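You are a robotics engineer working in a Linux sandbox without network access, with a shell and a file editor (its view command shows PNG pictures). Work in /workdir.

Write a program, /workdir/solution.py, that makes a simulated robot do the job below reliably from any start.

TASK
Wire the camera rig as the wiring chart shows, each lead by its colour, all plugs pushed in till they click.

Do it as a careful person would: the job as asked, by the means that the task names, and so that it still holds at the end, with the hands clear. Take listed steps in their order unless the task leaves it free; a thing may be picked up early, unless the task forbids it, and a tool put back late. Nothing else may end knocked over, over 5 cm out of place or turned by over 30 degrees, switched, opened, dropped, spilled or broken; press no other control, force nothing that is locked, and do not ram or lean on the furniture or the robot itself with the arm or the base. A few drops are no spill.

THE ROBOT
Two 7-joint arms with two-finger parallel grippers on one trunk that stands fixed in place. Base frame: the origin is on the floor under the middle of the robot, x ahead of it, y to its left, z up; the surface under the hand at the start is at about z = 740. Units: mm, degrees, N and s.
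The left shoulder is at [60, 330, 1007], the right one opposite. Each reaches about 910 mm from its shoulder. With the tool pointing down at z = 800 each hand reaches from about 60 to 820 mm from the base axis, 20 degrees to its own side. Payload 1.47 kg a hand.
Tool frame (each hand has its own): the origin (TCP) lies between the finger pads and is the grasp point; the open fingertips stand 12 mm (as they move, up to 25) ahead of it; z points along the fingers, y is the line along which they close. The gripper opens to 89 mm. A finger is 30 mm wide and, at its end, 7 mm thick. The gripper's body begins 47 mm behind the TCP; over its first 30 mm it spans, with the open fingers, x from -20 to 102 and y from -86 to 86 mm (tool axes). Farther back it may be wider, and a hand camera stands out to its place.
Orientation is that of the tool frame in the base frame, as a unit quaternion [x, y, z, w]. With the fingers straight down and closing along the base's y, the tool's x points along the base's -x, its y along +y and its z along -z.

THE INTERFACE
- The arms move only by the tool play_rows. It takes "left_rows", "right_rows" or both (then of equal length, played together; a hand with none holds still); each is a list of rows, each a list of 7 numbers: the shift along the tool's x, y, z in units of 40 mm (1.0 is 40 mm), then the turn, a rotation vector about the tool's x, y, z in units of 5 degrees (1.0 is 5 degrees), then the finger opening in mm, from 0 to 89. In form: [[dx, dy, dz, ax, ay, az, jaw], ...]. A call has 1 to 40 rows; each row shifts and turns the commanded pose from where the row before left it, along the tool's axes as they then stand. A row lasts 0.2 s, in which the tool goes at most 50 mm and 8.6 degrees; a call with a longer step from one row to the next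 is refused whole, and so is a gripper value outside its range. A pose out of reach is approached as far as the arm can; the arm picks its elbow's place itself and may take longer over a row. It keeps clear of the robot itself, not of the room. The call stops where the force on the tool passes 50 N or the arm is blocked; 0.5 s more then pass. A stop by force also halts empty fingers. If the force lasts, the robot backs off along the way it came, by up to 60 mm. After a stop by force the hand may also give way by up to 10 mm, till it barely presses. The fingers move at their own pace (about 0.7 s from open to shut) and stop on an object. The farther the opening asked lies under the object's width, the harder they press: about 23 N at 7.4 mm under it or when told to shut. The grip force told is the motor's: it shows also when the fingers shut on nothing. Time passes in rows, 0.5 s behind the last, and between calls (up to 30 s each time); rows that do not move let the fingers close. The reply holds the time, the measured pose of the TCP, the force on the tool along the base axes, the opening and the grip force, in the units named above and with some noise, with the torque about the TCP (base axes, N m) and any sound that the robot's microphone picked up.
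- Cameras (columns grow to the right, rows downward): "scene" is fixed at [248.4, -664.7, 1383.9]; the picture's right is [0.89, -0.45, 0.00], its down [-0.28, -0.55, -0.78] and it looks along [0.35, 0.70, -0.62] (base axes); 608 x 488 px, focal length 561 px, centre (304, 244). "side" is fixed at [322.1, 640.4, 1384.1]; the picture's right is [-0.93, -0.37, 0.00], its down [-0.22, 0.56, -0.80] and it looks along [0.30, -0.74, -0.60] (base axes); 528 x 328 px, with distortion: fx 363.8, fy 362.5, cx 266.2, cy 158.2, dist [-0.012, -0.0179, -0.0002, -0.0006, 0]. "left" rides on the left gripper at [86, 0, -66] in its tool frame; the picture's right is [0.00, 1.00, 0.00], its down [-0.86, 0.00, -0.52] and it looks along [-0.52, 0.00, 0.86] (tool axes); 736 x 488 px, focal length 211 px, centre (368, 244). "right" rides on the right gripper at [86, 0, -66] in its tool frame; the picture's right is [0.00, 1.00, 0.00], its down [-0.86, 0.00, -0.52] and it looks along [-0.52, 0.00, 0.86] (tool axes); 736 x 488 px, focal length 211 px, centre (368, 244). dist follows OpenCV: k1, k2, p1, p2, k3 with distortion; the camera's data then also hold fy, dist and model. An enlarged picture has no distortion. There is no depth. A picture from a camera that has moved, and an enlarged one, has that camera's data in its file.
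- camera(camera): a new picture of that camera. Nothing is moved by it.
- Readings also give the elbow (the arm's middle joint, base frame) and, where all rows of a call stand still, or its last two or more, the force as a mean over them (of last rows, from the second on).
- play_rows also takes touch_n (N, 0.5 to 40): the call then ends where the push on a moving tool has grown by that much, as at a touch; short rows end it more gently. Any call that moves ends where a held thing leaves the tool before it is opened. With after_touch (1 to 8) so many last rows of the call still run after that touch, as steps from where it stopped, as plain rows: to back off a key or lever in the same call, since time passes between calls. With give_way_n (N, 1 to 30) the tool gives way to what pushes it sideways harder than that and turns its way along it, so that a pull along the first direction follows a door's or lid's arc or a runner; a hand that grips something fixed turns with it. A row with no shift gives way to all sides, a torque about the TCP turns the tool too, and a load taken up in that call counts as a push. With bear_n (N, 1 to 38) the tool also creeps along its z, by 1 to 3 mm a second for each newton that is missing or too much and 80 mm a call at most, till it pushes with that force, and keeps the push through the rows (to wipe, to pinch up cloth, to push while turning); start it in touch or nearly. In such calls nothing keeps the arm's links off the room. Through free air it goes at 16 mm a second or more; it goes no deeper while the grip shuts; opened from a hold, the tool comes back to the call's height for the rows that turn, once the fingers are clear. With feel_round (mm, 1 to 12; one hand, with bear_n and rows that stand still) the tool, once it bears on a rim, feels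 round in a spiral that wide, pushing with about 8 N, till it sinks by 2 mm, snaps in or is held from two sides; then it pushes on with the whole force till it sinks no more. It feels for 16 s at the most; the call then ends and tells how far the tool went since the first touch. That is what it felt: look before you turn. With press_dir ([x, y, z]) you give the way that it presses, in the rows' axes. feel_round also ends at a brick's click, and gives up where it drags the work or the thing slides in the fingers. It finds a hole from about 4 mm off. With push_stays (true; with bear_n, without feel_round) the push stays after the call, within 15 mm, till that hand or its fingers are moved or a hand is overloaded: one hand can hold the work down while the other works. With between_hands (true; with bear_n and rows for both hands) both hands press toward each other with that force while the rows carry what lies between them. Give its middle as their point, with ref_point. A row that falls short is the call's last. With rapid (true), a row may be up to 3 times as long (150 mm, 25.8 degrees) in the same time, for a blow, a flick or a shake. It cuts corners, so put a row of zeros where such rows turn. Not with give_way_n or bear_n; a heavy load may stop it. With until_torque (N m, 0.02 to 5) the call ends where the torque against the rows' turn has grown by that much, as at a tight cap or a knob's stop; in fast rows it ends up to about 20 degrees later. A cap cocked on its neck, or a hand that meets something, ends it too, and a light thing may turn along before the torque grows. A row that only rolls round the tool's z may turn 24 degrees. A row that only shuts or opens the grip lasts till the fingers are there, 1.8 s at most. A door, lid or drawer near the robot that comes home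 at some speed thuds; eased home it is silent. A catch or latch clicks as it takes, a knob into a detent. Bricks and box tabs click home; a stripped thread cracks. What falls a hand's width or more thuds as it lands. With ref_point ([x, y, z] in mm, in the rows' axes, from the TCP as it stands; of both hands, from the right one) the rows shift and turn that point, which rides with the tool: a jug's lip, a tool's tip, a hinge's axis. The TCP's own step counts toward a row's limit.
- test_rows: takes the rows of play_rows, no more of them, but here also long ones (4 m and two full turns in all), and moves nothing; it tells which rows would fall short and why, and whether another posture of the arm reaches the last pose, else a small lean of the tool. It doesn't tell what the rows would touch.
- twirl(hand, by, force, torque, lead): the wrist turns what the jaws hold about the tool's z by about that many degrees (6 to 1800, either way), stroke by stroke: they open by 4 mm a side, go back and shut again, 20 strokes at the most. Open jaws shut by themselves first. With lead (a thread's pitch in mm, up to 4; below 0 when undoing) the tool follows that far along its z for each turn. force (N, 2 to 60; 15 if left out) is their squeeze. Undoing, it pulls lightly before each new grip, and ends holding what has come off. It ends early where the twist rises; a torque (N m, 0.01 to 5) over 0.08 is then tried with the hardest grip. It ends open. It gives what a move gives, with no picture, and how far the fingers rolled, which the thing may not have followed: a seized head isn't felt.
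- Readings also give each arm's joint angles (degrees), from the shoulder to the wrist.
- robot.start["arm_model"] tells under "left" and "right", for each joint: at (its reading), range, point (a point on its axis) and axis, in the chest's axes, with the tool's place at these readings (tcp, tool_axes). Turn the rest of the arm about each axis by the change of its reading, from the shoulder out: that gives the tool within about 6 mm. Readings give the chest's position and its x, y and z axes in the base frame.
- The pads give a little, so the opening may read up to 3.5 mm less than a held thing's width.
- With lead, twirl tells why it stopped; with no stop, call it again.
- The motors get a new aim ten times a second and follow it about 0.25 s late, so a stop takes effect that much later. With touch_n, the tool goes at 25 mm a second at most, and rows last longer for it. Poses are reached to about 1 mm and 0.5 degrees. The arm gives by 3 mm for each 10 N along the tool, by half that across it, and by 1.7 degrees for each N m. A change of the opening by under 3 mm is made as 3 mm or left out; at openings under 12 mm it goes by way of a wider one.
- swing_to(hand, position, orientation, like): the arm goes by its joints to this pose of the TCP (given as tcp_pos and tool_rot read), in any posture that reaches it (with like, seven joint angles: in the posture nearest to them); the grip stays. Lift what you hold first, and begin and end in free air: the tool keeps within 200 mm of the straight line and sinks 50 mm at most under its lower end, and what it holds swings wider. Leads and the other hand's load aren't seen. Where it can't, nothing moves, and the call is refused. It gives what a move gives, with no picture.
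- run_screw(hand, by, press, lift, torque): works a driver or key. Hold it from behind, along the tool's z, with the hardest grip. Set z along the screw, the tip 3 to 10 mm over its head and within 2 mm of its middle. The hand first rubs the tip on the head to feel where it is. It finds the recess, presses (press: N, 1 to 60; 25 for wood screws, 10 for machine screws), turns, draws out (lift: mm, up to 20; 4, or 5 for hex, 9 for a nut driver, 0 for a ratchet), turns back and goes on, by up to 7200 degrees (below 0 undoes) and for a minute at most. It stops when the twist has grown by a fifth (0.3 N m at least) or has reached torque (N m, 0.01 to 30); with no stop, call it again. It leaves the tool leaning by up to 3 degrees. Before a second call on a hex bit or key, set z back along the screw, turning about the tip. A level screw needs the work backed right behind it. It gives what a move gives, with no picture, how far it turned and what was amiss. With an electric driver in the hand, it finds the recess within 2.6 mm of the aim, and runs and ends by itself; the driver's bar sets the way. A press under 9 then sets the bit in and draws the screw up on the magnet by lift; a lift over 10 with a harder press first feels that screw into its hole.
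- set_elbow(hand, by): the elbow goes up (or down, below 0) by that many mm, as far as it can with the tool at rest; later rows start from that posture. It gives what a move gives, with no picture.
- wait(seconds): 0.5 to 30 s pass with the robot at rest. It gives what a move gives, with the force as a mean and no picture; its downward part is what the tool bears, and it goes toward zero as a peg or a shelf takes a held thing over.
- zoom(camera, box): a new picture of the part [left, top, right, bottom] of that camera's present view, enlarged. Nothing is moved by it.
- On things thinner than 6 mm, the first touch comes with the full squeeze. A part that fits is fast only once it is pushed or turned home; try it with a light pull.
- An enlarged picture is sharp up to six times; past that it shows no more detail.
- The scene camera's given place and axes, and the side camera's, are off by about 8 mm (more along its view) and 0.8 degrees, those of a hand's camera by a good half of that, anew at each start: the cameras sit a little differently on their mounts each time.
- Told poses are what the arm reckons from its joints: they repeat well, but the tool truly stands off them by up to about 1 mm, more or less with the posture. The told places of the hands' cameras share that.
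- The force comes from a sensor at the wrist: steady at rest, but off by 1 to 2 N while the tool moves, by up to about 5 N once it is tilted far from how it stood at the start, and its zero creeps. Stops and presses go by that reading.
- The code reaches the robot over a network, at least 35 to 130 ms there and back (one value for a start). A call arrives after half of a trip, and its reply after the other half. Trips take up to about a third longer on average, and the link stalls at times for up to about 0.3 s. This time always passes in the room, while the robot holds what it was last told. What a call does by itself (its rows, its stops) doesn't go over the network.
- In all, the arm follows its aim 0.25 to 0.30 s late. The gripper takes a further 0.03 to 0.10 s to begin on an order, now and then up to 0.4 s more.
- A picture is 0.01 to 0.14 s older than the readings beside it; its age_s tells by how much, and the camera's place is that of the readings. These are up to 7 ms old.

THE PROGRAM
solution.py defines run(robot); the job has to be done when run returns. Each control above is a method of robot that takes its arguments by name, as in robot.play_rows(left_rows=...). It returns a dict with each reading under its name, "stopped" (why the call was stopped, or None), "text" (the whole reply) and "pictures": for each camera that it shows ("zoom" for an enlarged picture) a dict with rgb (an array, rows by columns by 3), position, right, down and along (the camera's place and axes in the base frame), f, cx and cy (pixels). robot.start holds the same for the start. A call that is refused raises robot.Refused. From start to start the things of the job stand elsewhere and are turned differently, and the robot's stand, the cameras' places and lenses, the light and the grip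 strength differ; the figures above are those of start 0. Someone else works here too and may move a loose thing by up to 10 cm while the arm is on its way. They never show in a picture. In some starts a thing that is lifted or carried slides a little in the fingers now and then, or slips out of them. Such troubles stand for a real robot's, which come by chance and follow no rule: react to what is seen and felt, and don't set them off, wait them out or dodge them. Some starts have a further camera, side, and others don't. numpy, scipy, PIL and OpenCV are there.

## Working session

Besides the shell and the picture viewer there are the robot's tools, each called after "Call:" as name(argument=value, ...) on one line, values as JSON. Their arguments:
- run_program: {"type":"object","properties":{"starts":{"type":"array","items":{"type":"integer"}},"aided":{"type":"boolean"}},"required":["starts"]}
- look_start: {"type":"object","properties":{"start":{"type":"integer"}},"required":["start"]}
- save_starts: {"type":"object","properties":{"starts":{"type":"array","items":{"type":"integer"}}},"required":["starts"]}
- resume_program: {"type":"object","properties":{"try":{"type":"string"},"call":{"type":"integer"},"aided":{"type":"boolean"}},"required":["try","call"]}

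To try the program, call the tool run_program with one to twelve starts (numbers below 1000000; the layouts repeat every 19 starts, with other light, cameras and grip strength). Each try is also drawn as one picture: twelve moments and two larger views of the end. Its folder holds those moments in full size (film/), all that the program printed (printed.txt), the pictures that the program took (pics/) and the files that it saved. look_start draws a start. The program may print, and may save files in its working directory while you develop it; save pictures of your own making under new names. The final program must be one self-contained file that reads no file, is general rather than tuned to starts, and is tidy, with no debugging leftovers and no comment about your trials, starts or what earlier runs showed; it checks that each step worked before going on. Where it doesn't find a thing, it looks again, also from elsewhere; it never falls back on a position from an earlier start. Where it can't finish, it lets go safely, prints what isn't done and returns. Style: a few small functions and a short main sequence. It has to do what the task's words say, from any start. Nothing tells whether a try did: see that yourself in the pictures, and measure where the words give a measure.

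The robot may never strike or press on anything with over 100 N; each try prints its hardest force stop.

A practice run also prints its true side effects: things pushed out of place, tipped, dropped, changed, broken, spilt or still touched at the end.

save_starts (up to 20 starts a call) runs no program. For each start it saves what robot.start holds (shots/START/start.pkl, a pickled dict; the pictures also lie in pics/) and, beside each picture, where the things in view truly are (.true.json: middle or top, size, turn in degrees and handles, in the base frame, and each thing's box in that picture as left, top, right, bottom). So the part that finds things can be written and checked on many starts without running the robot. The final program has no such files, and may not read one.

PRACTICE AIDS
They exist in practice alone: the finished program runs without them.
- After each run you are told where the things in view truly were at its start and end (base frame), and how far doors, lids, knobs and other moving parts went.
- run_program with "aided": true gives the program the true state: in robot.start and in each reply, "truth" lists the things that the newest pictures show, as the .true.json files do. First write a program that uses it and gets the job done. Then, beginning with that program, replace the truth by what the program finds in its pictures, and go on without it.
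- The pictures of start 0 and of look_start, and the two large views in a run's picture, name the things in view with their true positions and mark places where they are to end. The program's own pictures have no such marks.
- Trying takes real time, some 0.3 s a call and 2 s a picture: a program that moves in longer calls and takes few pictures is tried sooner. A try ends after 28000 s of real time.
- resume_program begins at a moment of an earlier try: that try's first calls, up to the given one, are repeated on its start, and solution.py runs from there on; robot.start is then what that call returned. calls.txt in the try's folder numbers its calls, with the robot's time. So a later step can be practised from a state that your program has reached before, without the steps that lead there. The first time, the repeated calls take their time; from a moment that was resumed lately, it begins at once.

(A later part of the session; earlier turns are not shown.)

```bash
cd /workdir && cat src/b_rig.py src/c_plugs.py; ls runs; cat runs/009_start3/log.txt | cut -c1-220
```

```text
# ---------------------------------------------------------------- finding the ports

def sight_rig(view):
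    """The rig's rough pose, from its red and its teal camera. None if they don't show."""
    blobs = []
    for name in ("red", "teal"):
        _, _, stats, middles = cv2.connectedComponentsWithStats((view.colour(name) > 0.5).astype(np.uint8))
        blobs.append([(area, view.on_level(middle, PORT_HEIGHT + 3))
                      for area, middle in zip(stats[1:, 4], middles[1:]) if area > 100])
    span = DEVICES["CAMERA A"][0] - DEVICES["CAMERA B"][0]
    pairs = [(a * b, red, teal) for (a, red), (b, teal) in itertools.product(*blobs)
             if abs(np.linalg.norm(red - teal) - span) < 45 and (red - teal)[1] > 0.7 * span]
    if not pairs:
        return None
    _, red, teal = max(pairs, key=lambda pair: pair[0])
    x, y, _ = red - teal
    return shifted(np.r_[(red + teal)[:2] / 2, PORT_HEIGHT, np.degrees(np.arctan2(-x, y)), 0, 0], -28)


def port_pattern(square, face, white, pixel):
    """How a port looks from the front: a dark hole in a light rim."""
    z, y = np.abs(np.mgrid[-8:8.01:pixel, -10:10.01:pixel])
    outside = np.maximum(y - 6.5, z - 4.5) if square else np.hypot(y, z) - 2.2
    hole, rim = (np.clip((edge - outside) / 0.6 + 0.5, 0, 1)[..., None] for edge in (0, 0.75))
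    return (face * (1 - rim) + 0.7 * white * (rim - hole) + 0.22 * white * hole).astype(np.float32)


def match_ports(view, ports, pose, reach, pixel=0.25):
    """Each port's score and pixel, sought within `reach` mm on a device's face at that pose."""
    ys, zs = np.arange(reach + 10, -reach - 10.01, -pixel), np.arange(reach + 8, -reach - 8.01, -pixel)
    detail = lambda image: image - cv2.GaussianBlur(image, (0, 0), 1.5 / pixel)
    maps, slack, matches = [], np.ones((21, 21)), {}
    for label, along in ports.items():
        patch = view.sample(view.rgb, to_base(pose, grid([0], along + ys, zs).transpose(1, 0, 2)))
        pattern = port_pattern(label in SQUARE, np.median(patch[np.abs(zs) < 12], (0, 1)), view.white, pixel)
        maps.append(cv2.matchTemplate(detail(patch), detail(pattern), cv2.TM_CCOEFF_NORMED))
    together = sum(cv2.dilate(np.maximum(scores, 0) ** 2, slack) for scores in maps)
    near = cv2.dilate((together == together.max()).astype(np.uint8), slack)
    for (label, along), scores in zip(ports.items(), np.array(maps) * near):
        if scores.max() > 0.55:
            weight = np.maximum(scores - 0.85 * scores.max(), 0)
            row, column = (np.indices(scores.shape) * weight).sum((1, 2)) / weight.sum()
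            place = to_base(pose, [0, along + reach - column * pixel, reach - row * pixel])
            matches[label] = scores.max(), view.project(place)
    return matches


def sight_ports(view, name, pose, reach):
    """The pixels at which a device's ports show, if it stands within about `reach` mm of that pose."""
    sight = np.r_[pose[:3] - view.at, 0, 0, 0] / np.linalg.norm(pose[:3] - view.at)
    tries = [match_ports(view, DEVICES[name][1], pose + depth * sight, reach)
             for depth in np.linspace(-1.3, 1.3, 7) * reach]
    best = max(tries, key=lambda matches: sum(score for score, _ in matches.values()))
    return {label: pixel for label, (_, pixel) in best.items()}


def adjust(hand, rig, names, sightings):
    """Fit the devices' poses and the camera's place on its mount to all sightings of ports."""
    rough = np.array([shifted(rig, 0, DEVICES[name][0]) for name in names])

    def poses(x):
        return {name: pose + np.r_[offset, x[6], 0, 0] for name, pose, offset in zip(names, rough, x[7:].reshape(-1, 3))}

    def misses(x):
        devices, offsets = poses(x), x[7:].reshape(-1, 3)
        terms = [x[:3] / 5, x[3:6] / 0.5, x[6:7] / 2, offsets[:, :2].ravel() / 15, offsets[:, 2] / 1.5]
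        for view, name, found in sightings:
            view.set_mount(x[:6])
            terms += [view.project(to_base(devices[name], [0, DEVICES[name][1][label], 0])) - pixel
                      for label, pixel in found.items()]
        return np.concatenate(terms)

    fit = least_squares(misses, np.zeros(7 + 3 * len(names)), loss="soft_l1", f_scale=1.5)
    hand.mount = fit.x[:6]
    return poses(fit.x)


def survey(hand, rig, names):
    """The poses of these devices, from several sides. This also calibrates the hand's camera."""
    devices, sightings = adjust(hand, rig, names, []), []
    for name in names:
        good = 0
        for turn, pitch in [(12, 38), (15, 0), (55, 20), (35, 12), (0, 20), (35, 35), (62, 25), (25, 45)]:
            aim = np.r_[devices[name][:3], rig[3] - hand.side * (180 - turn), pitch, 0]
            hand.travel(shifted(aim, *(-CAMERA_AT - 180 * CAMERA_AXES[:, 2])))
            view = hand.look(aim[:3], zoom=3)
            found = sight_ports(view, name, devices[name], 20)
            if len(found) > 1:
                sightings.append((view, name, found))
                devices = adjust(hand, rig, names, sightings)
                good += 1
            if good == 3:
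                break
    sightings = [(view, name, sight_ports(view, name, devices[name], 4)) for view, name, _ in sightings]
    seen = [name for _, name, found in sightings if found]
    return {name: pose for name, pose in adjust(hand, rig, names, sightings).items() if seen.count(name) > 1}


# ---------------------------------------------------------------- finding the plugs
# A plug's own origin is the middle of its body's front face.

def rod(back, front, back_radius, front_radius):
    turn = np.radians(np.arange(0, 360, 15))
    return np.array([[x, r * np.cos(a), r * np.sin(a)] for x, r in ((back, back_radius), (front, front_radius))
                     for a in turn])


def block(xs, ys, zs):
    return grid(xs, ys, zs).reshape(-1, 3).astype(float)


BOOT = rod(-38, -27, 2.8, 4.25)
BODY = {False: rod(-27, 0, 6.25, 6.25), True: block([-27, 0], [-7, 7], [-5.9, 5.9])}
NOSE = {False: rod(0, 13, 1.4, 1.4), True: block([0, 13], [-6.5, 6.5], [-3.2, 3.2])}
LATCH = block([-14.5, -0.5], [-2.6, 2.6], [5.9, 7.4])
LYING_HEIGHT = TABLE + 6.4


def sight_plugs(view, colour, low, high, pixel):
    """Rough poses of what looks like a lying plug of that colour in a rectangle, with scores, best first."""
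    rim = int(36 / pixel)
    xs, ys = (np.arange(a - rim * pixel, b + rim * pixel, pixel) for a, b in zip(low, high))
    plan = view.sample(view.colour(colour), grid(xs, ys, [LYING_HEIGHT]))
    headings, around, scores = np.arange(-180, 180, 10), np.arange(-rim, rim + 1) * pixel, []
    weigh = lambda *parts: cv2.filter2D(plan, -1, sum(weight * part / part.sum() for weight, part in parts))
    for heading in headings:
        x, y, _ = np.moveaxis(to_local(np.array([0, 0, 0, heading, 0, 0]), grid(around, around, [0])), -1, 0)
        body, tail, off = np.abs(x) < 12, (x > -34) & (x < -17), np.abs(y)
        sides = [weigh((1.0, body & (np.abs(y - side) < 1.8))) for side in (-4.6, 4.6)]
        scores.append(np.minimum(*sides) + weigh((-0.6, body & (off > 10) & (off < 15)), (0.4, tail & (off < 2)),
                                                 (-0.3, tail & (off > 6) & (off < 9)),
                                                 (-0.6, (x > 16) & (x < 28) & (off < 3))))
    scores = np.array(scores)[:, rim:-rim, rim:-rim]
    best, which, found = scores.max(0), scores.argmax(0), []
    while best.max() > 0.6 and len(found) < 4:
        i, j = np.unravel_index(best.argmax(), best.shape)
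        middle = np.array([xs[rim + i], ys[rim + j], LYING_HEIGHT, headings[which[i, j]], 0, 0])
        found.append((best[i, j], shifted(middle, 13)))
        x, y, _ = np.moveaxis(to_local(middle, grid(xs[rim:-rim], ys[rim:-rim], [0])), -1, 0)
        best[(np.abs(x + 5) < 30) & (np.abs(y) < 11)] = 0
    return found


def draw(view, parts, corner, size):
    """A picture of convex parts, each with its shade, the last on top."""
    image = np.zeros(size[::-1], np.uint8)
    for points, shade in parts:
        hull = cv2.convexHull(np.round((view.project(points) - corner) * 64).astype(np.int32))
        cv2.fillConvexPoly(image, hull, shade, cv2.LINE_AA, 6)
    return image.astype(np.float32) / 255


def plug_parts(view, pose, square):
    """What a plug shows to a camera: its coloured parts bright, its nose and its latch dark."""
    eye = to_local(pose, view.at)
    parts = [(BOOT, 255), (BODY[square], 255)]
    parts.insert(2 if eye[0] > 0 else 0, (NOSE[square], 0))
    if square and eye[2] > 0:
        parts.append((LATCH, 0))
    return [(to_base(pose, points), shade) for points, shade in parts]


def fit_plug(views, colour, guess, leeway):
    """The plug's pose that best explains the views, and the share of its picture left unexplained.

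    `leeway` tells how far each number may stray from the guess.
    """
    square, crops, leeway = colour in SQUARE, [], np.array(leeway, float)
    room = to_base(guess, block([-36, 8], [-10.5, 10.5], [-8, 8]))
    for view in views:
        corner = np.floor(view.project(room).min(0))
        size = np.clip(view.project(room).max(0) - corner, 8, 900).astype(int)
        crop = lambda name: cv2.warpAffine(view.colour(name), np.c_[np.eye(2), -corner], size)
        covered = cv2.dilate(sum(crop(other) for other in WIRING if other != colour), np.ones((5, 5)))
        seen, counts = crop(colour), draw(view, [(room, 255)], corner, size) * (covered < 0.5)
        crops.append((view, corner, size, seen, counts, view.f / np.linalg.norm(view.at - guess[:3])))

    def misses(pose, blur):
        terms = []
        for view, corner, size, seen, counts, scale in crops:
            error = (draw(view, plug_parts(view, pose, square), corner, size) - seen) * counts
            step = max(int(blur * scale), 1)
            terms.append(cv2.GaussianBlur(error, (0, 0), blur * scale)[::step, ::step].ravel() * step / scale)
        return np.concatenate(terms)

    pose, steps = guess.copy(), np.array([0.4, 0.4, 0.6, 1.5, 2, 4])
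    for blur in (3, 3, 2, 1.2, 1.2, 0.7, 0.7, 0.7):
        error = misses(pose, blur)
        slopes = np.array([(misses(pose + d, blur) - misses(pose - d, blur)) / 2 / d.sum() for d in np.diag(steps)]).T
        weight = 1 / np.sqrt(1 + (error / blur / 0.3) ** 2)
        pose -= np.linalg.lstsq(np.r_[slopes * weight[:, None], np.diag(1 / leeway)],
                                np.r_[error * weight, (pose - guess) / leeway], rcond=None)[0]
    return pose, np.sum(misses(pose, 0.7) ** 2) / len(views) / (26 * 13)


def latch_up(view, colour, plug):
    return colour not in SQUARE or view.area(colour, shifted(plug, z=7), (-12, -3), (-1, 1)) < 10


def cable_spots(view, colour, plug):
    """Poses along the cable, every 6 mm from the plug's boot backward."""
    spot, spots = shifted(np.r_[plug[:2], TABLE + 3, plug[3], 0, 0], -38), []
    turns = np.outer(np.arange(-16, 17, 2), [0, 0, 0, 1, 0, 0])
    while len(spots) < 20:
        cover = np.array([view.area(colour, spot + turn, (-18, 0), (-2, 2)) for turn in turns])
        if cover.max() < 22:
            break
        spot = shifted(spot + np.average(turns, 0, np.maximum(cover - 0.9 * cover.max(), 0)), -6)
        spots.append(spot)
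    return spots[2:-2]


def crowding(view, colour, spot, half_width):
    """The area (mm²) of other leads across a spot, and of anything at all where the fingers would go."""
    across = sum(view.area(other, spot, (-16, 16), (-half_width, half_width)) for other in WIRING if other != colour)
    beside = sum(view.area("any", spot, (-17, 17), ys) for ys in [(-20, -half_width), (half_width, 20)])
    return across, beside
002_start0
003_start0
004_start0
005_start0
006_start0
007_start12
007_start15
007_start3
007_start7
008_start0
008_start1
008_start2
008_start3
008_start4
008_start5
009_start0
009_start10
009_start11
009_start12
009_start2
009_start3
009_start4
009_start5
009_start6
009_start7
009_start8
009_start9
  [v001] left call 4 
  [v002] left call 8 
  [v003] left call 11 
  [v004] left call 14 
  [v005] left call 18 
  [v006] left call 21 
  [v007] left call 24 
  [v008] left call 28 
    call 29 SHORT left [ 692.1  -47.2  876.9 -165.5    0.     0. ] [-7.5 -2.  -2.7 -0.8  5.5 -0.3]
  [v009] left call 31 
    call 32 SHORT left [ 677.7  -74.9  869.2 -125.5   20.     0. ] [  2.   11.5   1.9 -16.6  -5.9  -0.1]
  [v010] left call 34 
c34 left [ 2.7  1.5  1.8 -0.   0.1 -0.2] {'CAMERA A': array([698.4, 324.4, 789. ,   0.1,   0. ,   0. ]), 'TRIGGER': array([698.4, 139.5, 789.2,   0.1,   0. ,   0. ]), 'SWITCH': array([698.5, -45.4, 788.9,   0.1,   0. ,  
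  [v011] right call 39 
  [v012] right call 42 
  [v013] right call 45 
  [v014] right call 49 
  [v015] right call 52 
  [v016] right call 55 
c55 right [ 1.4  1.6  5.   0.2 -0.1 -0.1] {'SWITCH': array([698.6, -46.3, 789.4,   0. ,   0. ,   0. ]), 'CAMERA B': array([ 698.5, -236. ,  789.3,    0. ,    0. ,    0. ])}
  [v017] left call 59 blue plug [530.0, 29.0, 746.0] hd 108.0 tilt 90 local [ -55.4    9.5 -222.5]
c59 overview yellow ((1.31, [ 661.7  106.7  746.4 -100.     0.     0. ]), (1.21, [ 618.2  114.2  746.4 -100.     0.     0. ]))
c59 == yellow (CAMERA A, SYNC) [ 661.7  106.7  746.4 -100.     0.     0. ] left
  [v018] left call 63 yellow plug [665.0, 119.0, 746.0] hd -103.0 tilt 90 local [  87.1    0.9 -112.2]
c63 inspect [ 660.8  106.   746.3 -103.4    0.    -0. ] 0.00
c63 crowding 0.12 0.00 21 12
  [v019] left call 67 yellow plug [665.0, 119.0, 746.0] hd -103.0 tilt 90 local [   3.9    0.6 -113.7]
c67 pick [ 660.9  106.1  745.1 -103.1    1.7   -0. ] 0.01 [-0.2 21.1]
c70 touch -0.87 [-0.3  0.   0.5]
c72 grip -0.05 [-0.7  0.   1.8] 12.10
c72 held [ 17.9  -0.  -25.9   0.   -0.2  -0. ]
c72 slide [ 635.   123.5    0.  -103.4    0.     0. ]
    call 74 t=99.0 left [635.5, 124.1, 771.8] F=[-0.5, -0.6, 0.8] heard=None stop=stopped in row 3 (left hand): the force 
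  [v020] left call 80 blue plug [530.0, 29.0, 746.0] hd 108.0 tilt 90 local [ -57.3    8.1 -224.4]
c80 overview yellow ((1.23, [ 579.5  121.7  746.4 -120.     0.     0. ]), (1.18, [ 626.6  105.8  746.4 -110.     0.     0. ]))
c80 == yellow (CAMERA A, SYNC) [ 626.6  105.8  746.4 -110.     0.     0. ] left
  [v021] left call 84 yellow plug [633.0, 119.0, 746.0] hd -106.0 tilt 90 local [  85.2    1.1 -112.4]
c84 inspect [ 628.3  107.4  746.2 -105.9   -0.    -0. ] 0.00
c84 crowding 0.07 0.00 20 11
  [v022] left call 88 yellow plug [633.0, 119.0, 746.0] hd -106.0 tilt 90 local [   3.7    1.3 -108.3]
c88 pick [ 628.3  107.5  744.6 -105.7    2.8   -0. ] 0.00 [-0.5  3.1]
c94 touch -0.00 [-0.2 -0.2  0.8]
c96 grip -0.00 [-0.4 -0.2  0.3] 12.80
c96 held [ 18.2  -0.  -20.8  -0.    0.4  -0. ]
  [v023] left call 100 yellow plug [660.0, 342.0, 818.0] hd 0.0 tilt 90 local [  5.6   0.3 -18.9]
c100 in hand [ 17.9  -0.  -19.9  -0.    3.9  -0. ] 0.02
c105 in? 0 0 [-4.6  0.6 -0.1  0.1  0.3 -0. ] [-5.6  1.   2.4]
    call 106 t=153.2 left [682.2, 342.6, 808.6] F=[-1.3, -0.1, -0.4] heard=snap stop=stopped in row 13 (left hand): the force
c106 push 20 True [ 2.   0.2 -0.7  0.1  0.5  0.3] [-1.3 -0.1 -0.4]
< truncated lines 296-419 >
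c300 grip -0.00 [-0.1 -0.5  1. ] 15.20
c300 held [ 18.5   0.  -22.3  -0.    0.3   0. ]
  [v045] left call 304 green plug [662.0, 11.0, 814.0] hd 0.0 tilt 91 local [  7.1   0.2 -21.2]
c304 in hand [ 18.4  -0.  -21.6  -0.   -1.2  -0. ] 0.18
    call 311 t=455.4 left [669.9, 11.9, 811.1] F=[-2.6, 1.7, 1.3] heard=None stop=stopped in row 10 (left hand): the force
c311 in? 0 0 [-10.    0.3   0.3  -0.1   0.7   0.3] [-2.6  1.7  1.3]
    call 315 t=460.7 left [669.8, 11.9, 811.1] F=[-1.2, 0.6, 0.0] heard=None stop=stopped in row 10 (left hand): the force
c315 in? 0 2 [-10.1   0.3   0.3   0.3   0.1  -0.1] [-1.2  0.6  0. ]
    call 320 t=466.4 left [668.5, 11.5, 809.4] F=[0.4, -0.1, 0.1] heard=None stop=stopped in row 8 (left hand): the force 
c320 in? 0 -2 [-11.4  -0.1  -1.4   0.1   0.1   0.2] [ 0.4 -0.1  0.1]
    call 326 t=473.1 left [669.9, 12.5, 810.8] F=[-0.5, -0.5, -0.9] heard=None stop=stopped in row 10 (left hand): the force
c326 in? 2 0 [-10.    0.9   0.   -0.3  -0.   -0.2] [-0.5 -0.5 -0.9]
    call 329 t=477.1 left [667.5, 9.3, 809.6] F=[-0.5, -0.3, 0.4] heard=None stop=stopped in row 8 (left hand): the force 
c329 in? -2 0 [-12.4  -2.3  -1.2  -0.1   0.7   0.1] [-0.5 -0.3  0.4]
    call 332 t=481.6 left [670.3, 12.2, 811.6] F=[0.4, -0.6, -2.4] heard=None stop=stopped in row 10 (left hand): the force
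c332 in? 0 4 [-9.6  0.6  0.8  0.2  0.4 -0.1] [ 0.4 -0.6 -2.4]
    call 338 t=488.0 left [667.6, 10.8, 806.7] F=[-1.0, 0.0, 0.4] heard=None stop=stopped in row 8 (left hand): the force 
c338 in? 0 -4 [-12.3  -0.8  -4.1   0.1   0.7   0.1] [-1.   0.   0.4]
c339 aside [512.  -58.    0.  111.5   0.    0. ]
    call 342 t=503.8 left [511.4, -57.8, 768.2] F=[0.4, -0.4, 0.7] heard=None stop=stopped in row 24 (left hand): the force
  [v046] left call 348 
c348 overview green ((0.99, [577.   -2.5 746.4  90.    0.    0. ]), (0.82, [507.5 -47.7 746.4 120.    0.    0. ]), (0.72, [ 559.8 -133.3  746.4  -80.     0.     0. ]), (0.62, [ 550.5 -293.9  746.4 -140.     0.     0. ]))
c348 == green (SWITCH, LAN 1) [577.   -2.5 746.4  90.    0.    0. ] left
  [v047] left call 352 green plug [575.0, -8.0, 747.0] hd 92.0 tilt 89 local [  94.5    1.8 -110.5]
c352 inspect [574.    3.7 746.5  92.5   0.   -0. ] 0.01
c352 crowding 0.00 126.80 21 1
  [v048] left call 356 green plug [575.0, -8.0, 747.0] hd 92.0 tilt 89 local [   6.5   -0.3 -107.3]
c356 pick [574.    3.6 745.6  92.5   1.6  -0. ] 0.01 [ 0.  -0.2]
c360 touch 3.80 [-0.3 -0.1  1.6]
c361 touch 3.70 [-0.1 -0.1  2. ]
c363 grip 5.00 [ 0.1 -0.7  0.2] 14.70
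c363 held [ 17.8   0.  -24.1   0.    0.1   0. ]
  [v049] left call 367 green plug [660.0, 11.0, 812.0] hd 0.0 tilt 89 local [  6.2  -0.2 -22.7]
c367 in hand [ 16.9  -0.  -25.3   0.    1.3  -0. ] 0.10
    call 370 t=546.4 left [672.2, 11.7, 813.5] F=[0.5, -0.2, -0.1] heard=None stop=stopped in row 10 (left hand): the force
c370 in? 0 0 [-8.9  0.1 -0.1  0.4  0.3  0.2] [ 0.5 -0.2 -0.1]
    call 371 t=549.0 left [676.5, 11.6, 813.2] F=[1.0, -0.4, -1.1] heard=None stop=stopped in row 10 (left hand): the force
c371 push 20 False [-4.6  0.  -0.4  0.4  0.4  0.3] [ 1.  -0.4 -1.1]
    call 372 t=552.5 left [681.4, 11.3, 812.9] F=[-3.1, 1.7, 0.4] heard=snap stop=stopped in row 14 (left hand): the force
c372 push 30 True [ 0.3 -0.3 -0.7  0.3  0.6  0.7] [-3.1  1.7  0.4]
c373 DONE (SWITCH, LAN 1)
  [v050] left call 379 blue plug [530.0, 29.0, 746.0] hd 108.0 tilt 90 local [ -57.4    8.2 -224.8]
c379 overview green ((1.08, [481.7  54.  746.4 150.    0.    0. ]))
c379 == green (CAMERA A, DATA) [481.7  54.  746.4 150.    0.    0. ] left
  [v051] left call 383 blue plug [530.0, 29.0, 746.0] hd 108.0 tilt 90 local [  45.8   -2.7 -111.9]
c383 inspect [481.   55.4 746.7 145.5   0.2  -0. ] 0.02
c383 crowding 0.00 4.38 21 3
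    call 385 SHORT left [495.5  45.4 865.  145.5   0.2   0. ] [  3.2   0.7   2.2 -14.5   0.    0.4]
  [v052] left call 387 green plug [492.0, 49.0, 749.0] hd 145.0 tilt 78 local [   7.2    2.5 -118.2]
c387 pick [481.6  55.1 746.5 145.4   8.3   0. ] 0.01 [0.2 0.3]
    call 388 SHORT left [496.3  44.9 790.9 145.4   0.    0. ] [  2.2   2.3  73.1 -14.1   0.6   0.5]
    call 389 SHORT left [496.8  45.5 809.2 141.9   0.1   0.1] [  1.2   2.7  51.7 -10.5   0.3   0.9]
    call 390 SHORT left [496.7  45.8 808.4 141.9   0.1   0.3] [  1.4   4.   50.1 -10.    0.8   1. ]
    call 391 SHORT left [496.7  46.2 807.8 142.    0.2   0.3] [ 0.8  5.  47.3 -9.6  0.7  0.9]
    call 392 SHORT left [496.6  46.5 807.  142.1   0.2   0.3] [ 1.3  4.8 46.2 -9.1  0.5  1.4]
    call 393 SHORT left [496.3  44.9 772.9 145.4   0.    0. ] [  0.8   8.1  76.8 -12.4   1.2   1.9]
  [v053] left call 399 
c399 overview green ((0.92, [487.5  51.4 746.4 140.    0.    0. ]), (0.63, [ 540.2 -172.   746.4 -150.     0.     0. ]))
c399 == green (CAMERA A, DATA) [487.5  51.4 746.4 140.    0.    0. ] left
  [v054] left call 403 blue plug [530.0, 29.0, 746.0] hd 108.0 tilt 90 local [  52.9  -11.3 -112.6]
c403 inspect [481.   55.6 746.5 145.5   0.2  -0. ] 0.03
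c403 crowding 0.00 2.64 21 3
  [v055] left call 407 green plug [492.0, 49.0, 749.0] hd 145.0 tilt 78 local [   4.     0.8 -104.4]
c407 pick [481.4  55.4 745.4 145.5   8.7  -0. ] 0.01 [-0.1 -0.4]
c410 touch -1.00 [ 0.1 -0.5  0.7]
c412 grip 0.20 [ 0.4 -0.8  0.4] 14.70
c412 held [ 18.2  -0.  -19.1   0.   -0.2   0. ]
  [v056] left call 416 green plug [660.0, 307.0, 819.0] hd 1.0 tilt 78 local [  6.5   0.1 -16.9]
c416 in hand [ 16.9  -0.  -21.1   0.   10.6  -0. ] 0.01
c419 in? 0 0 [-5.8  0.9 -0.8 -0.2  0.4  0.2] [-9.3 -0.1  2. ]
    call 420 t=641.4 left [678.1, 307.3, 805.4] F=[-3.1, -1.3, 0.4] heard=snap stop=stopped in row 13 (left hand): the force
c420 push 20 True [ 0.2  0.9 -1.3 -0.3  0.9  0.3] [-3.1 -1.3  0.4]
c421 DONE (CAMERA A, DATA)
  [v057] right call 428 
c428 overview blue ((1.30, [574.7  54.3 746.4 100.    0.    0. ]), (1.14, [529.7  37.8 746.4 100.    0.    0. ]), (0.61, [ 638.  -238.3  746.4 -120.     0.     0. ]))
c428 == blue (CAMERA B, DATA) [574.7  54.3 746.4 100.    0.    0. ] right
  [v058] right call 432 blue plug [575.0, 46.0, 746.0] hd 102.0 tilt 90 local [  92.1    0.8 -111.1]
c432 inspect [570.9  57.5 746.4 102.3   0.1  -0. ] 0.01
c432 crowding 0.00 0.00 21 11
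  [v059] right call 436 blue plug [575.0, 46.0, 746.0] hd 102.0 tilt 90 local [   6.5   -1.3 -107.9]
c436 pick [571.   57.4 746.4 102.3   1.   -0. ] 0.01 [ 0.1 -0.1]
c439 touch -1.72 [ 0.3 -0.6 -0.2]
c441 grip 0.28 [ 0.2 -0.4 -0.7] 14.30
c441 held [ 17.8   0.  -19.3   0.   -0.1   0. ]
  [v060] right call 445 blue plug [663.0, -253.0, 817.0] hd 1.0 tilt 90 local [  6.7   0.3 -18.9]
c445 in hand [ 16.7   0.  -20.8   0.   -0.5   0. ] 0.05
c449 in? 0 0 [-6.4  0.8  0.1 -0.1  0.1 -0.3] [-6.9 -0.8  2. ]
    call 450 t=700.0 right [681.2, -253.1, 809.0] F=[-1.7, -0.6, -0.8] heard=snap stop=stopped in row 13 (right hand): the forc
c450 push 20 True [-0.1  0.9 -0.3 -0.   0.3 -0.1] [-1.7 -0.6 -0.8]
c451 DONE (CAMERA B, DATA)
  [v061] right call 457 
c457 overview blue ((1.08, [554.4 -84.3 746.4  70.    0.    0. ]), (0.68, [ 412.5 -347.   746.4 -180.     0.     0. ]))
c457 == blue (SWITCH, LAN 3) [554.4 -84.3 746.4  70.    0.    0. ] right
  [v062] right call 461 blue plug [551.0, -90.0, 746.0] hd 69.0 tilt 90 local [  93.9    0.4 -111.9]
c461 inspect [553.8 -79.4 746.6  69.3   0.1  -0. ] 0.01
c461 crowding 0.00 0.00 21 12
  [v063] right call 465 blue plug [551.0, -90.0, 746.0] hd 69.0 tilt 90 local [   6.9   -1.9 -107.7]
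c465 pick [553.9 -79.5 746.1  69.2   1.4  -0. ] 0.01 [-0.1 -0.1]
c469 touch -1.45 [ 0.5 -0.3 -0.2]
c471 grip -0.65 [ 0.7 -0.3 -0.8] 14.30
c471 held [ 18.4   0.  -18.3   0.   -0.1  -0. ]
  [v064] right call 475 blue plug [661.0, -64.0, 818.0] hd 1.0 tilt 90 local [  7.4   0.5 -17.7]
c475 in hand [ 18.9   0.  -18.4   0.   -6.1  -0. ] 0.22
    call 478 t=743.5 right [675.8, -64.4, 810.6] F=[-1.4, 0.0, -1.0] heard=None stop=stopped in row 10 (right hand): the forc
c478 in? 0 0 [-6.   0.9  0.9 -0.  -0.1  0.2] [-1.4  0.  -1. ]
    call 479 t=745.5 right [676.1, -64.3, 810.7] F=[-1.0, 1.4, -1.4] heard=None stop=stopped in row 7 (right hand): the force
c479 push 20 False [-5.7  1.   1.  -0.   0.2  0. ] [-1.   1.4 -1.4]
    call 480 t=748.3 right [678.3, -64.2, 810.1] F=[-0.5, 1.8, -1.8] heard=None stop=stopped in row 11 (right hand): the forc
c480 push 30 False [-3.5  1.1  0.4  0.2  0.6  0. ] [-0.5  1.8 -1.8]
    call 481 t=749.5 right [676.6, -64.4, 809.7] F=[-2.0, 1.5, -1.9] heard=None stop=stopped in row 3 (right hand): the force
c481 aside [512.  -66.    0.   69.3   0.    0. ]
    call 482 t=750.7 right [676.7, -64.5, 809.8] F=[-0.9, 0.3, -1.2] heard=None stop=stopped in row 1 (right hand): the force
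    call 483 t=751.9 right [676.7, -64.4, 809.8] F=[-0.4, 0.1, -1.3] heard=None stop=stopped in row 1 (right hand): the force
    call 484 t=752.9 right [676.7, -64.5, 809.8] F=[-0.5, 1.3, -1.2] heard=None stop=stopped in row 2 (right hand): the force
  [v065] right call 490 
c490 overview blue ((0.96, [ 683.3  -51.4  746.4 -160.     0.     0. ]))
c490 == blue (SWITCH, LAN 3) [ 683.3  -51.4  746.4 -160.     0.     0. ] right
  [v066] right call 494 
  [v067] right call 497 
c497 overview blue ((1.09, [705.5 -89.  746.4   0.    0.    0. ]))
c497 == blue (SWITCH, LAN 3) [705.5 -89.  746.4   0.    0.    0. ] right
  [v068] right call 501 
  [v069] left call 505 
c505 overview orange ((0.86, [ 550.7  109.7  746.4 -100.     0.     0. ]), (0.81, [ 510.2  129.2  746.4 -100.     0.     0. ]))
c505 == orange (TRIGGER, OUT 3) [ 550.7  109.7  746.4 -100.     0.     0. ] left
  [v070] left call 509 orange plug [556.0, 127.0, 747.0] hd -96.0 tilt 90 local [  82.1    1.8 -111.5]
c509 inspect [553.2 114.5 746.3 -95.5  -0.   -0. ] 0.00
c509 crowding 123.43 126.24 9 0
  [v071] left call 512 
c512 overview orange ((0.97, [512.5 124.5 746.4 -90.    0.    0. ]), (0.66, [ 552.2  112.7  746.4 -100.     0.     0. ]))
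c512 == orange (TRIGGER, OUT 3) [512.5 124.5 746.4 -90.    0.    0. ] left
  [v072] left call 516 orange plug [512.0, 132.0, 747.0] hd -96.0 tilt 90 local [  91.4    0.5 -111.9]
c516 inspect [510.4 119.2 746.4 -95.7  -0.    0. ] 0.00
c516 crowding 49.32 220.00 21 7
c516 by cable [516.2 187.  743.  -92.4   0.    0. ] [-24.2 -59.1]
c522 touch 0.00 [-0.7 -0.9  0.2]
c524 grip 0.00 [-0.4 -0.8 -0.1] 3.50
  [v073] left call 533 
c533 overview orange ((1.15, [488.5  60.  746.4 -90.    0.    0. ]), (1.11, [ 556.7  108.2  746.4 -100.     0.     0. ]))
c533 == orange (TRIGGER, OUT 3) [ 556.7  108.2  746.4 -100.     0.     0. ] left
  [v074] left call 537 orange plug [560.0, 121.0, 747.0] hd -103.0 tilt 90 local [  86.2    0.7 -111.9]
c537 inspect [ 555.6  108.4  746.2 -102.8   -0.    -0. ] 0.00
c537 crowding 186.14 331.47 15 0
  [v075] left call 540 
c540 overview orange ((1.12, [488.5  60.  746.4 -90.    0.    0. ]), (0.80, [ 556.7  108.2  746.4 -100.     0.     0. ]))
c540 == orange (TRIGGER, OUT 3) [488.5  60.  746.4 -90.    0.    0. ] left
  [v076] left call 544 orange plug [489.0, 73.0, 747.0] hd -93.0 tilt 90 local [  85.6    0.9 -111.7]
c544 inspect [487.2  60.7 746.2 -93.2  -0.   -0. ] 0.00
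c544 crowding 0.00 0.00 21 7
  [v077] left call 548 orange plug [489.0, 73.0, 747.0] hd -93.0 tilt 90 local [   6.6    1.7 -106.1]
c548 pick [487.3  60.8 744.5 -93.1   3.2  -0. ] 0.00 [ 0.2 -0.1]
c551 touch -0.20 [-0.6 -0.5  0.1]
c553 grip 0.00 [ 0.4 -0.7 -0.4] 12.80
c553 held [ 17.7   0.  -19.7   0.   -0.2   0. ]
  [v078] left call 557 orange plug [660.0, 100.0, 817.0] hd 0.0 tilt 90 local [  5.3   0.2 -18.5]
c557 in hand [ 17.6  -0.  -18.1  -0.    2.9   0. ] 0.04
c560 in? 0 0 [-4.4  0.5  0.9  0.3  0.3  0.3] [-6.8  2.1  2.3]
    call 561 t=880.4 left [682.8, 99.7, 808.7] F=[-2.6, 1.0, 0.5] heard=snap stop=stopped in row 12 (left hand): the force
c561 push 20 True [1.9 0.3 0.6 0.3 0.6 0.3] [-2.6  1.   0.5]
c562 DONE (TRIGGER, OUT 3)
  [v079] right call 569 
c569 overview orange ((0.70, [ 594.2   64.7  746.4 -100.     0.     0. ]))
c569 == orange (CAMERA B, SYNC) [ 594.2   64.7  746.4 -100.     0.     0. ] right
  [v080] right call 573 orange plug [599.0, 77.0, 747.0] hd -90.0 tilt 90 local [  87.8   -1.1 -110.9]
c573 inspect [598.   64.1 746.3 -89.5  -0.   -0. ] 0.00
c573 crowding 142.20 36.63 14 0
  [v081] right call 576 
c576 overview orange ((1.10, [598.   58.5 746.4 -90.    0.    0. ]), (0.62, [ 440.3  230.6  746.4 -160.     0.     0. ]), (0.61, [585.  144.4 746.4 140.    0.    0. ]), (0.61, [500.3 249.9 746.4 160.    0.    0. ]))
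c576 == orange (CAMERA B, SYNC) [598.   58.5 746.4 -90.    0.    0. ] right
  [v082] right call 580 orange plug [599.0, 77.0, 747.0] hd -90.0 tilt 90 local [  90.9    3.7 -111. ]
c580 inspect [598.   64.3 746.3 -89.5  -0.   -0. ] 0.00
c580 crowding 148.53 33.33 13 0
  [v083] right call 583 
c583 overview orange ((0.75, [598.   66.  746.4 -90.    0.    0. ]))
c583 == orange (CAMERA B, SYNC) [598.   66.  746.4 -90.    0.    0. ] right
  [v084] right call 587 orange plug [599.0, 77.0, 747.0] hd -90.0 tilt 90 local [  85.7   -3.  -110.9]
c587 inspect [597.9  64.8 746.4 -89.4  -0.   -0. ] 0.00
c587 crowding 139.01 44.10 16 1
  [v085] right call 590 
c590 overview blue ((0.66, [683.3 -57.6 746.4 160.    0.    0. ]))
c590 == blue (SWITCH, LAN 3) [683.3 -57.6 746.4 160.    0.    0. ] right
  [v086] right call 594 
c594 inspect [686.6 -63.1 747.5   1.    0.5  -0. ] 0.86
  [v087] right call 597 
c597 overview blue ((1.32, [708.5 -72.5 746.4   0.    0.    0. ]))
c597 == blue (SWITCH, LAN 3) [708.5 -72.5 746.4   0.    0.    0. ] right
  [v088] right call 601 
c601 inspect [687.2 -60.1 747.5  -0.2   0.5  -0. ] 0.87
  [v089] right call 604 
c604 overview blue ((0.99, [ 683.3  -51.4  746.4 -160.     0.     0. ]))
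c604 == blue (SWITCH, LAN 3) [ 683.3  -51.4  746.4 -160.     0.     0. ] right
  [v090] right call 608 
  [v091] right call 611 
c611 overview orange ((1.29, [598.   61.5 746.4 -90.    0.    0. ]))
c611 == orange (CAMERA B, SYNC) [598.   61.5 746.4 -90.    0.    0. ] right
  [v092] right call 615 orange plug [599.0, 77.0, 747.0] hd -90.0 tilt 90 local [  90.6    0.9 -110.5]
c615 inspect [598.   64.1 746.3 -89.4  -0.   -0. ] 0.00
c615 crowding 144.50 33.96 13 0
  [v093] right call 618 
c618 overview orange ((0.65, [ 594.2   66.2  746.4 -100.     0.     0. ]))
c618 == orange (CAMERA B, SYNC) [ 594.2   66.2  746.4 -100.     0.     0. ] right
  [v094] right call 622 orange plug [599.0, 77.0, 747.0] hd -90.0 tilt 90 local [  87.3   -3.2 -111.2]
c622 inspect [597.9  63.3 746.3 -89.7  -0.   -0. ] 0.02
c622 crowding 148.56 32.99 15 0
  [v095] right call 625 
c625 overview orange ((1.11, [598.   61.5 746.4 -90.    0.    0. ]), (0.65, [501.8 249.9 746.4 160.    0.    0. ]), (0.63, [ 438.2  225.5  746.4 -150.     0.     0. ]), (0.60, [585.  144.4 746.4 140.    0.    0. ]))
c625 == orange (CAMERA B, SYNC) [598.   61.5 746.4 -90.    0.    0. ] right
  [v096] right call 629 orange plug [599.0, 77.0, 747.0] hd -90.0 tilt 90 local [  89.7    1.5 -110.7]
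c629 inspect [597.8  65.  746.4 -89.3  -0.   -0. ] 0.00
c629 crowding 143.33 38.02 13 0
```

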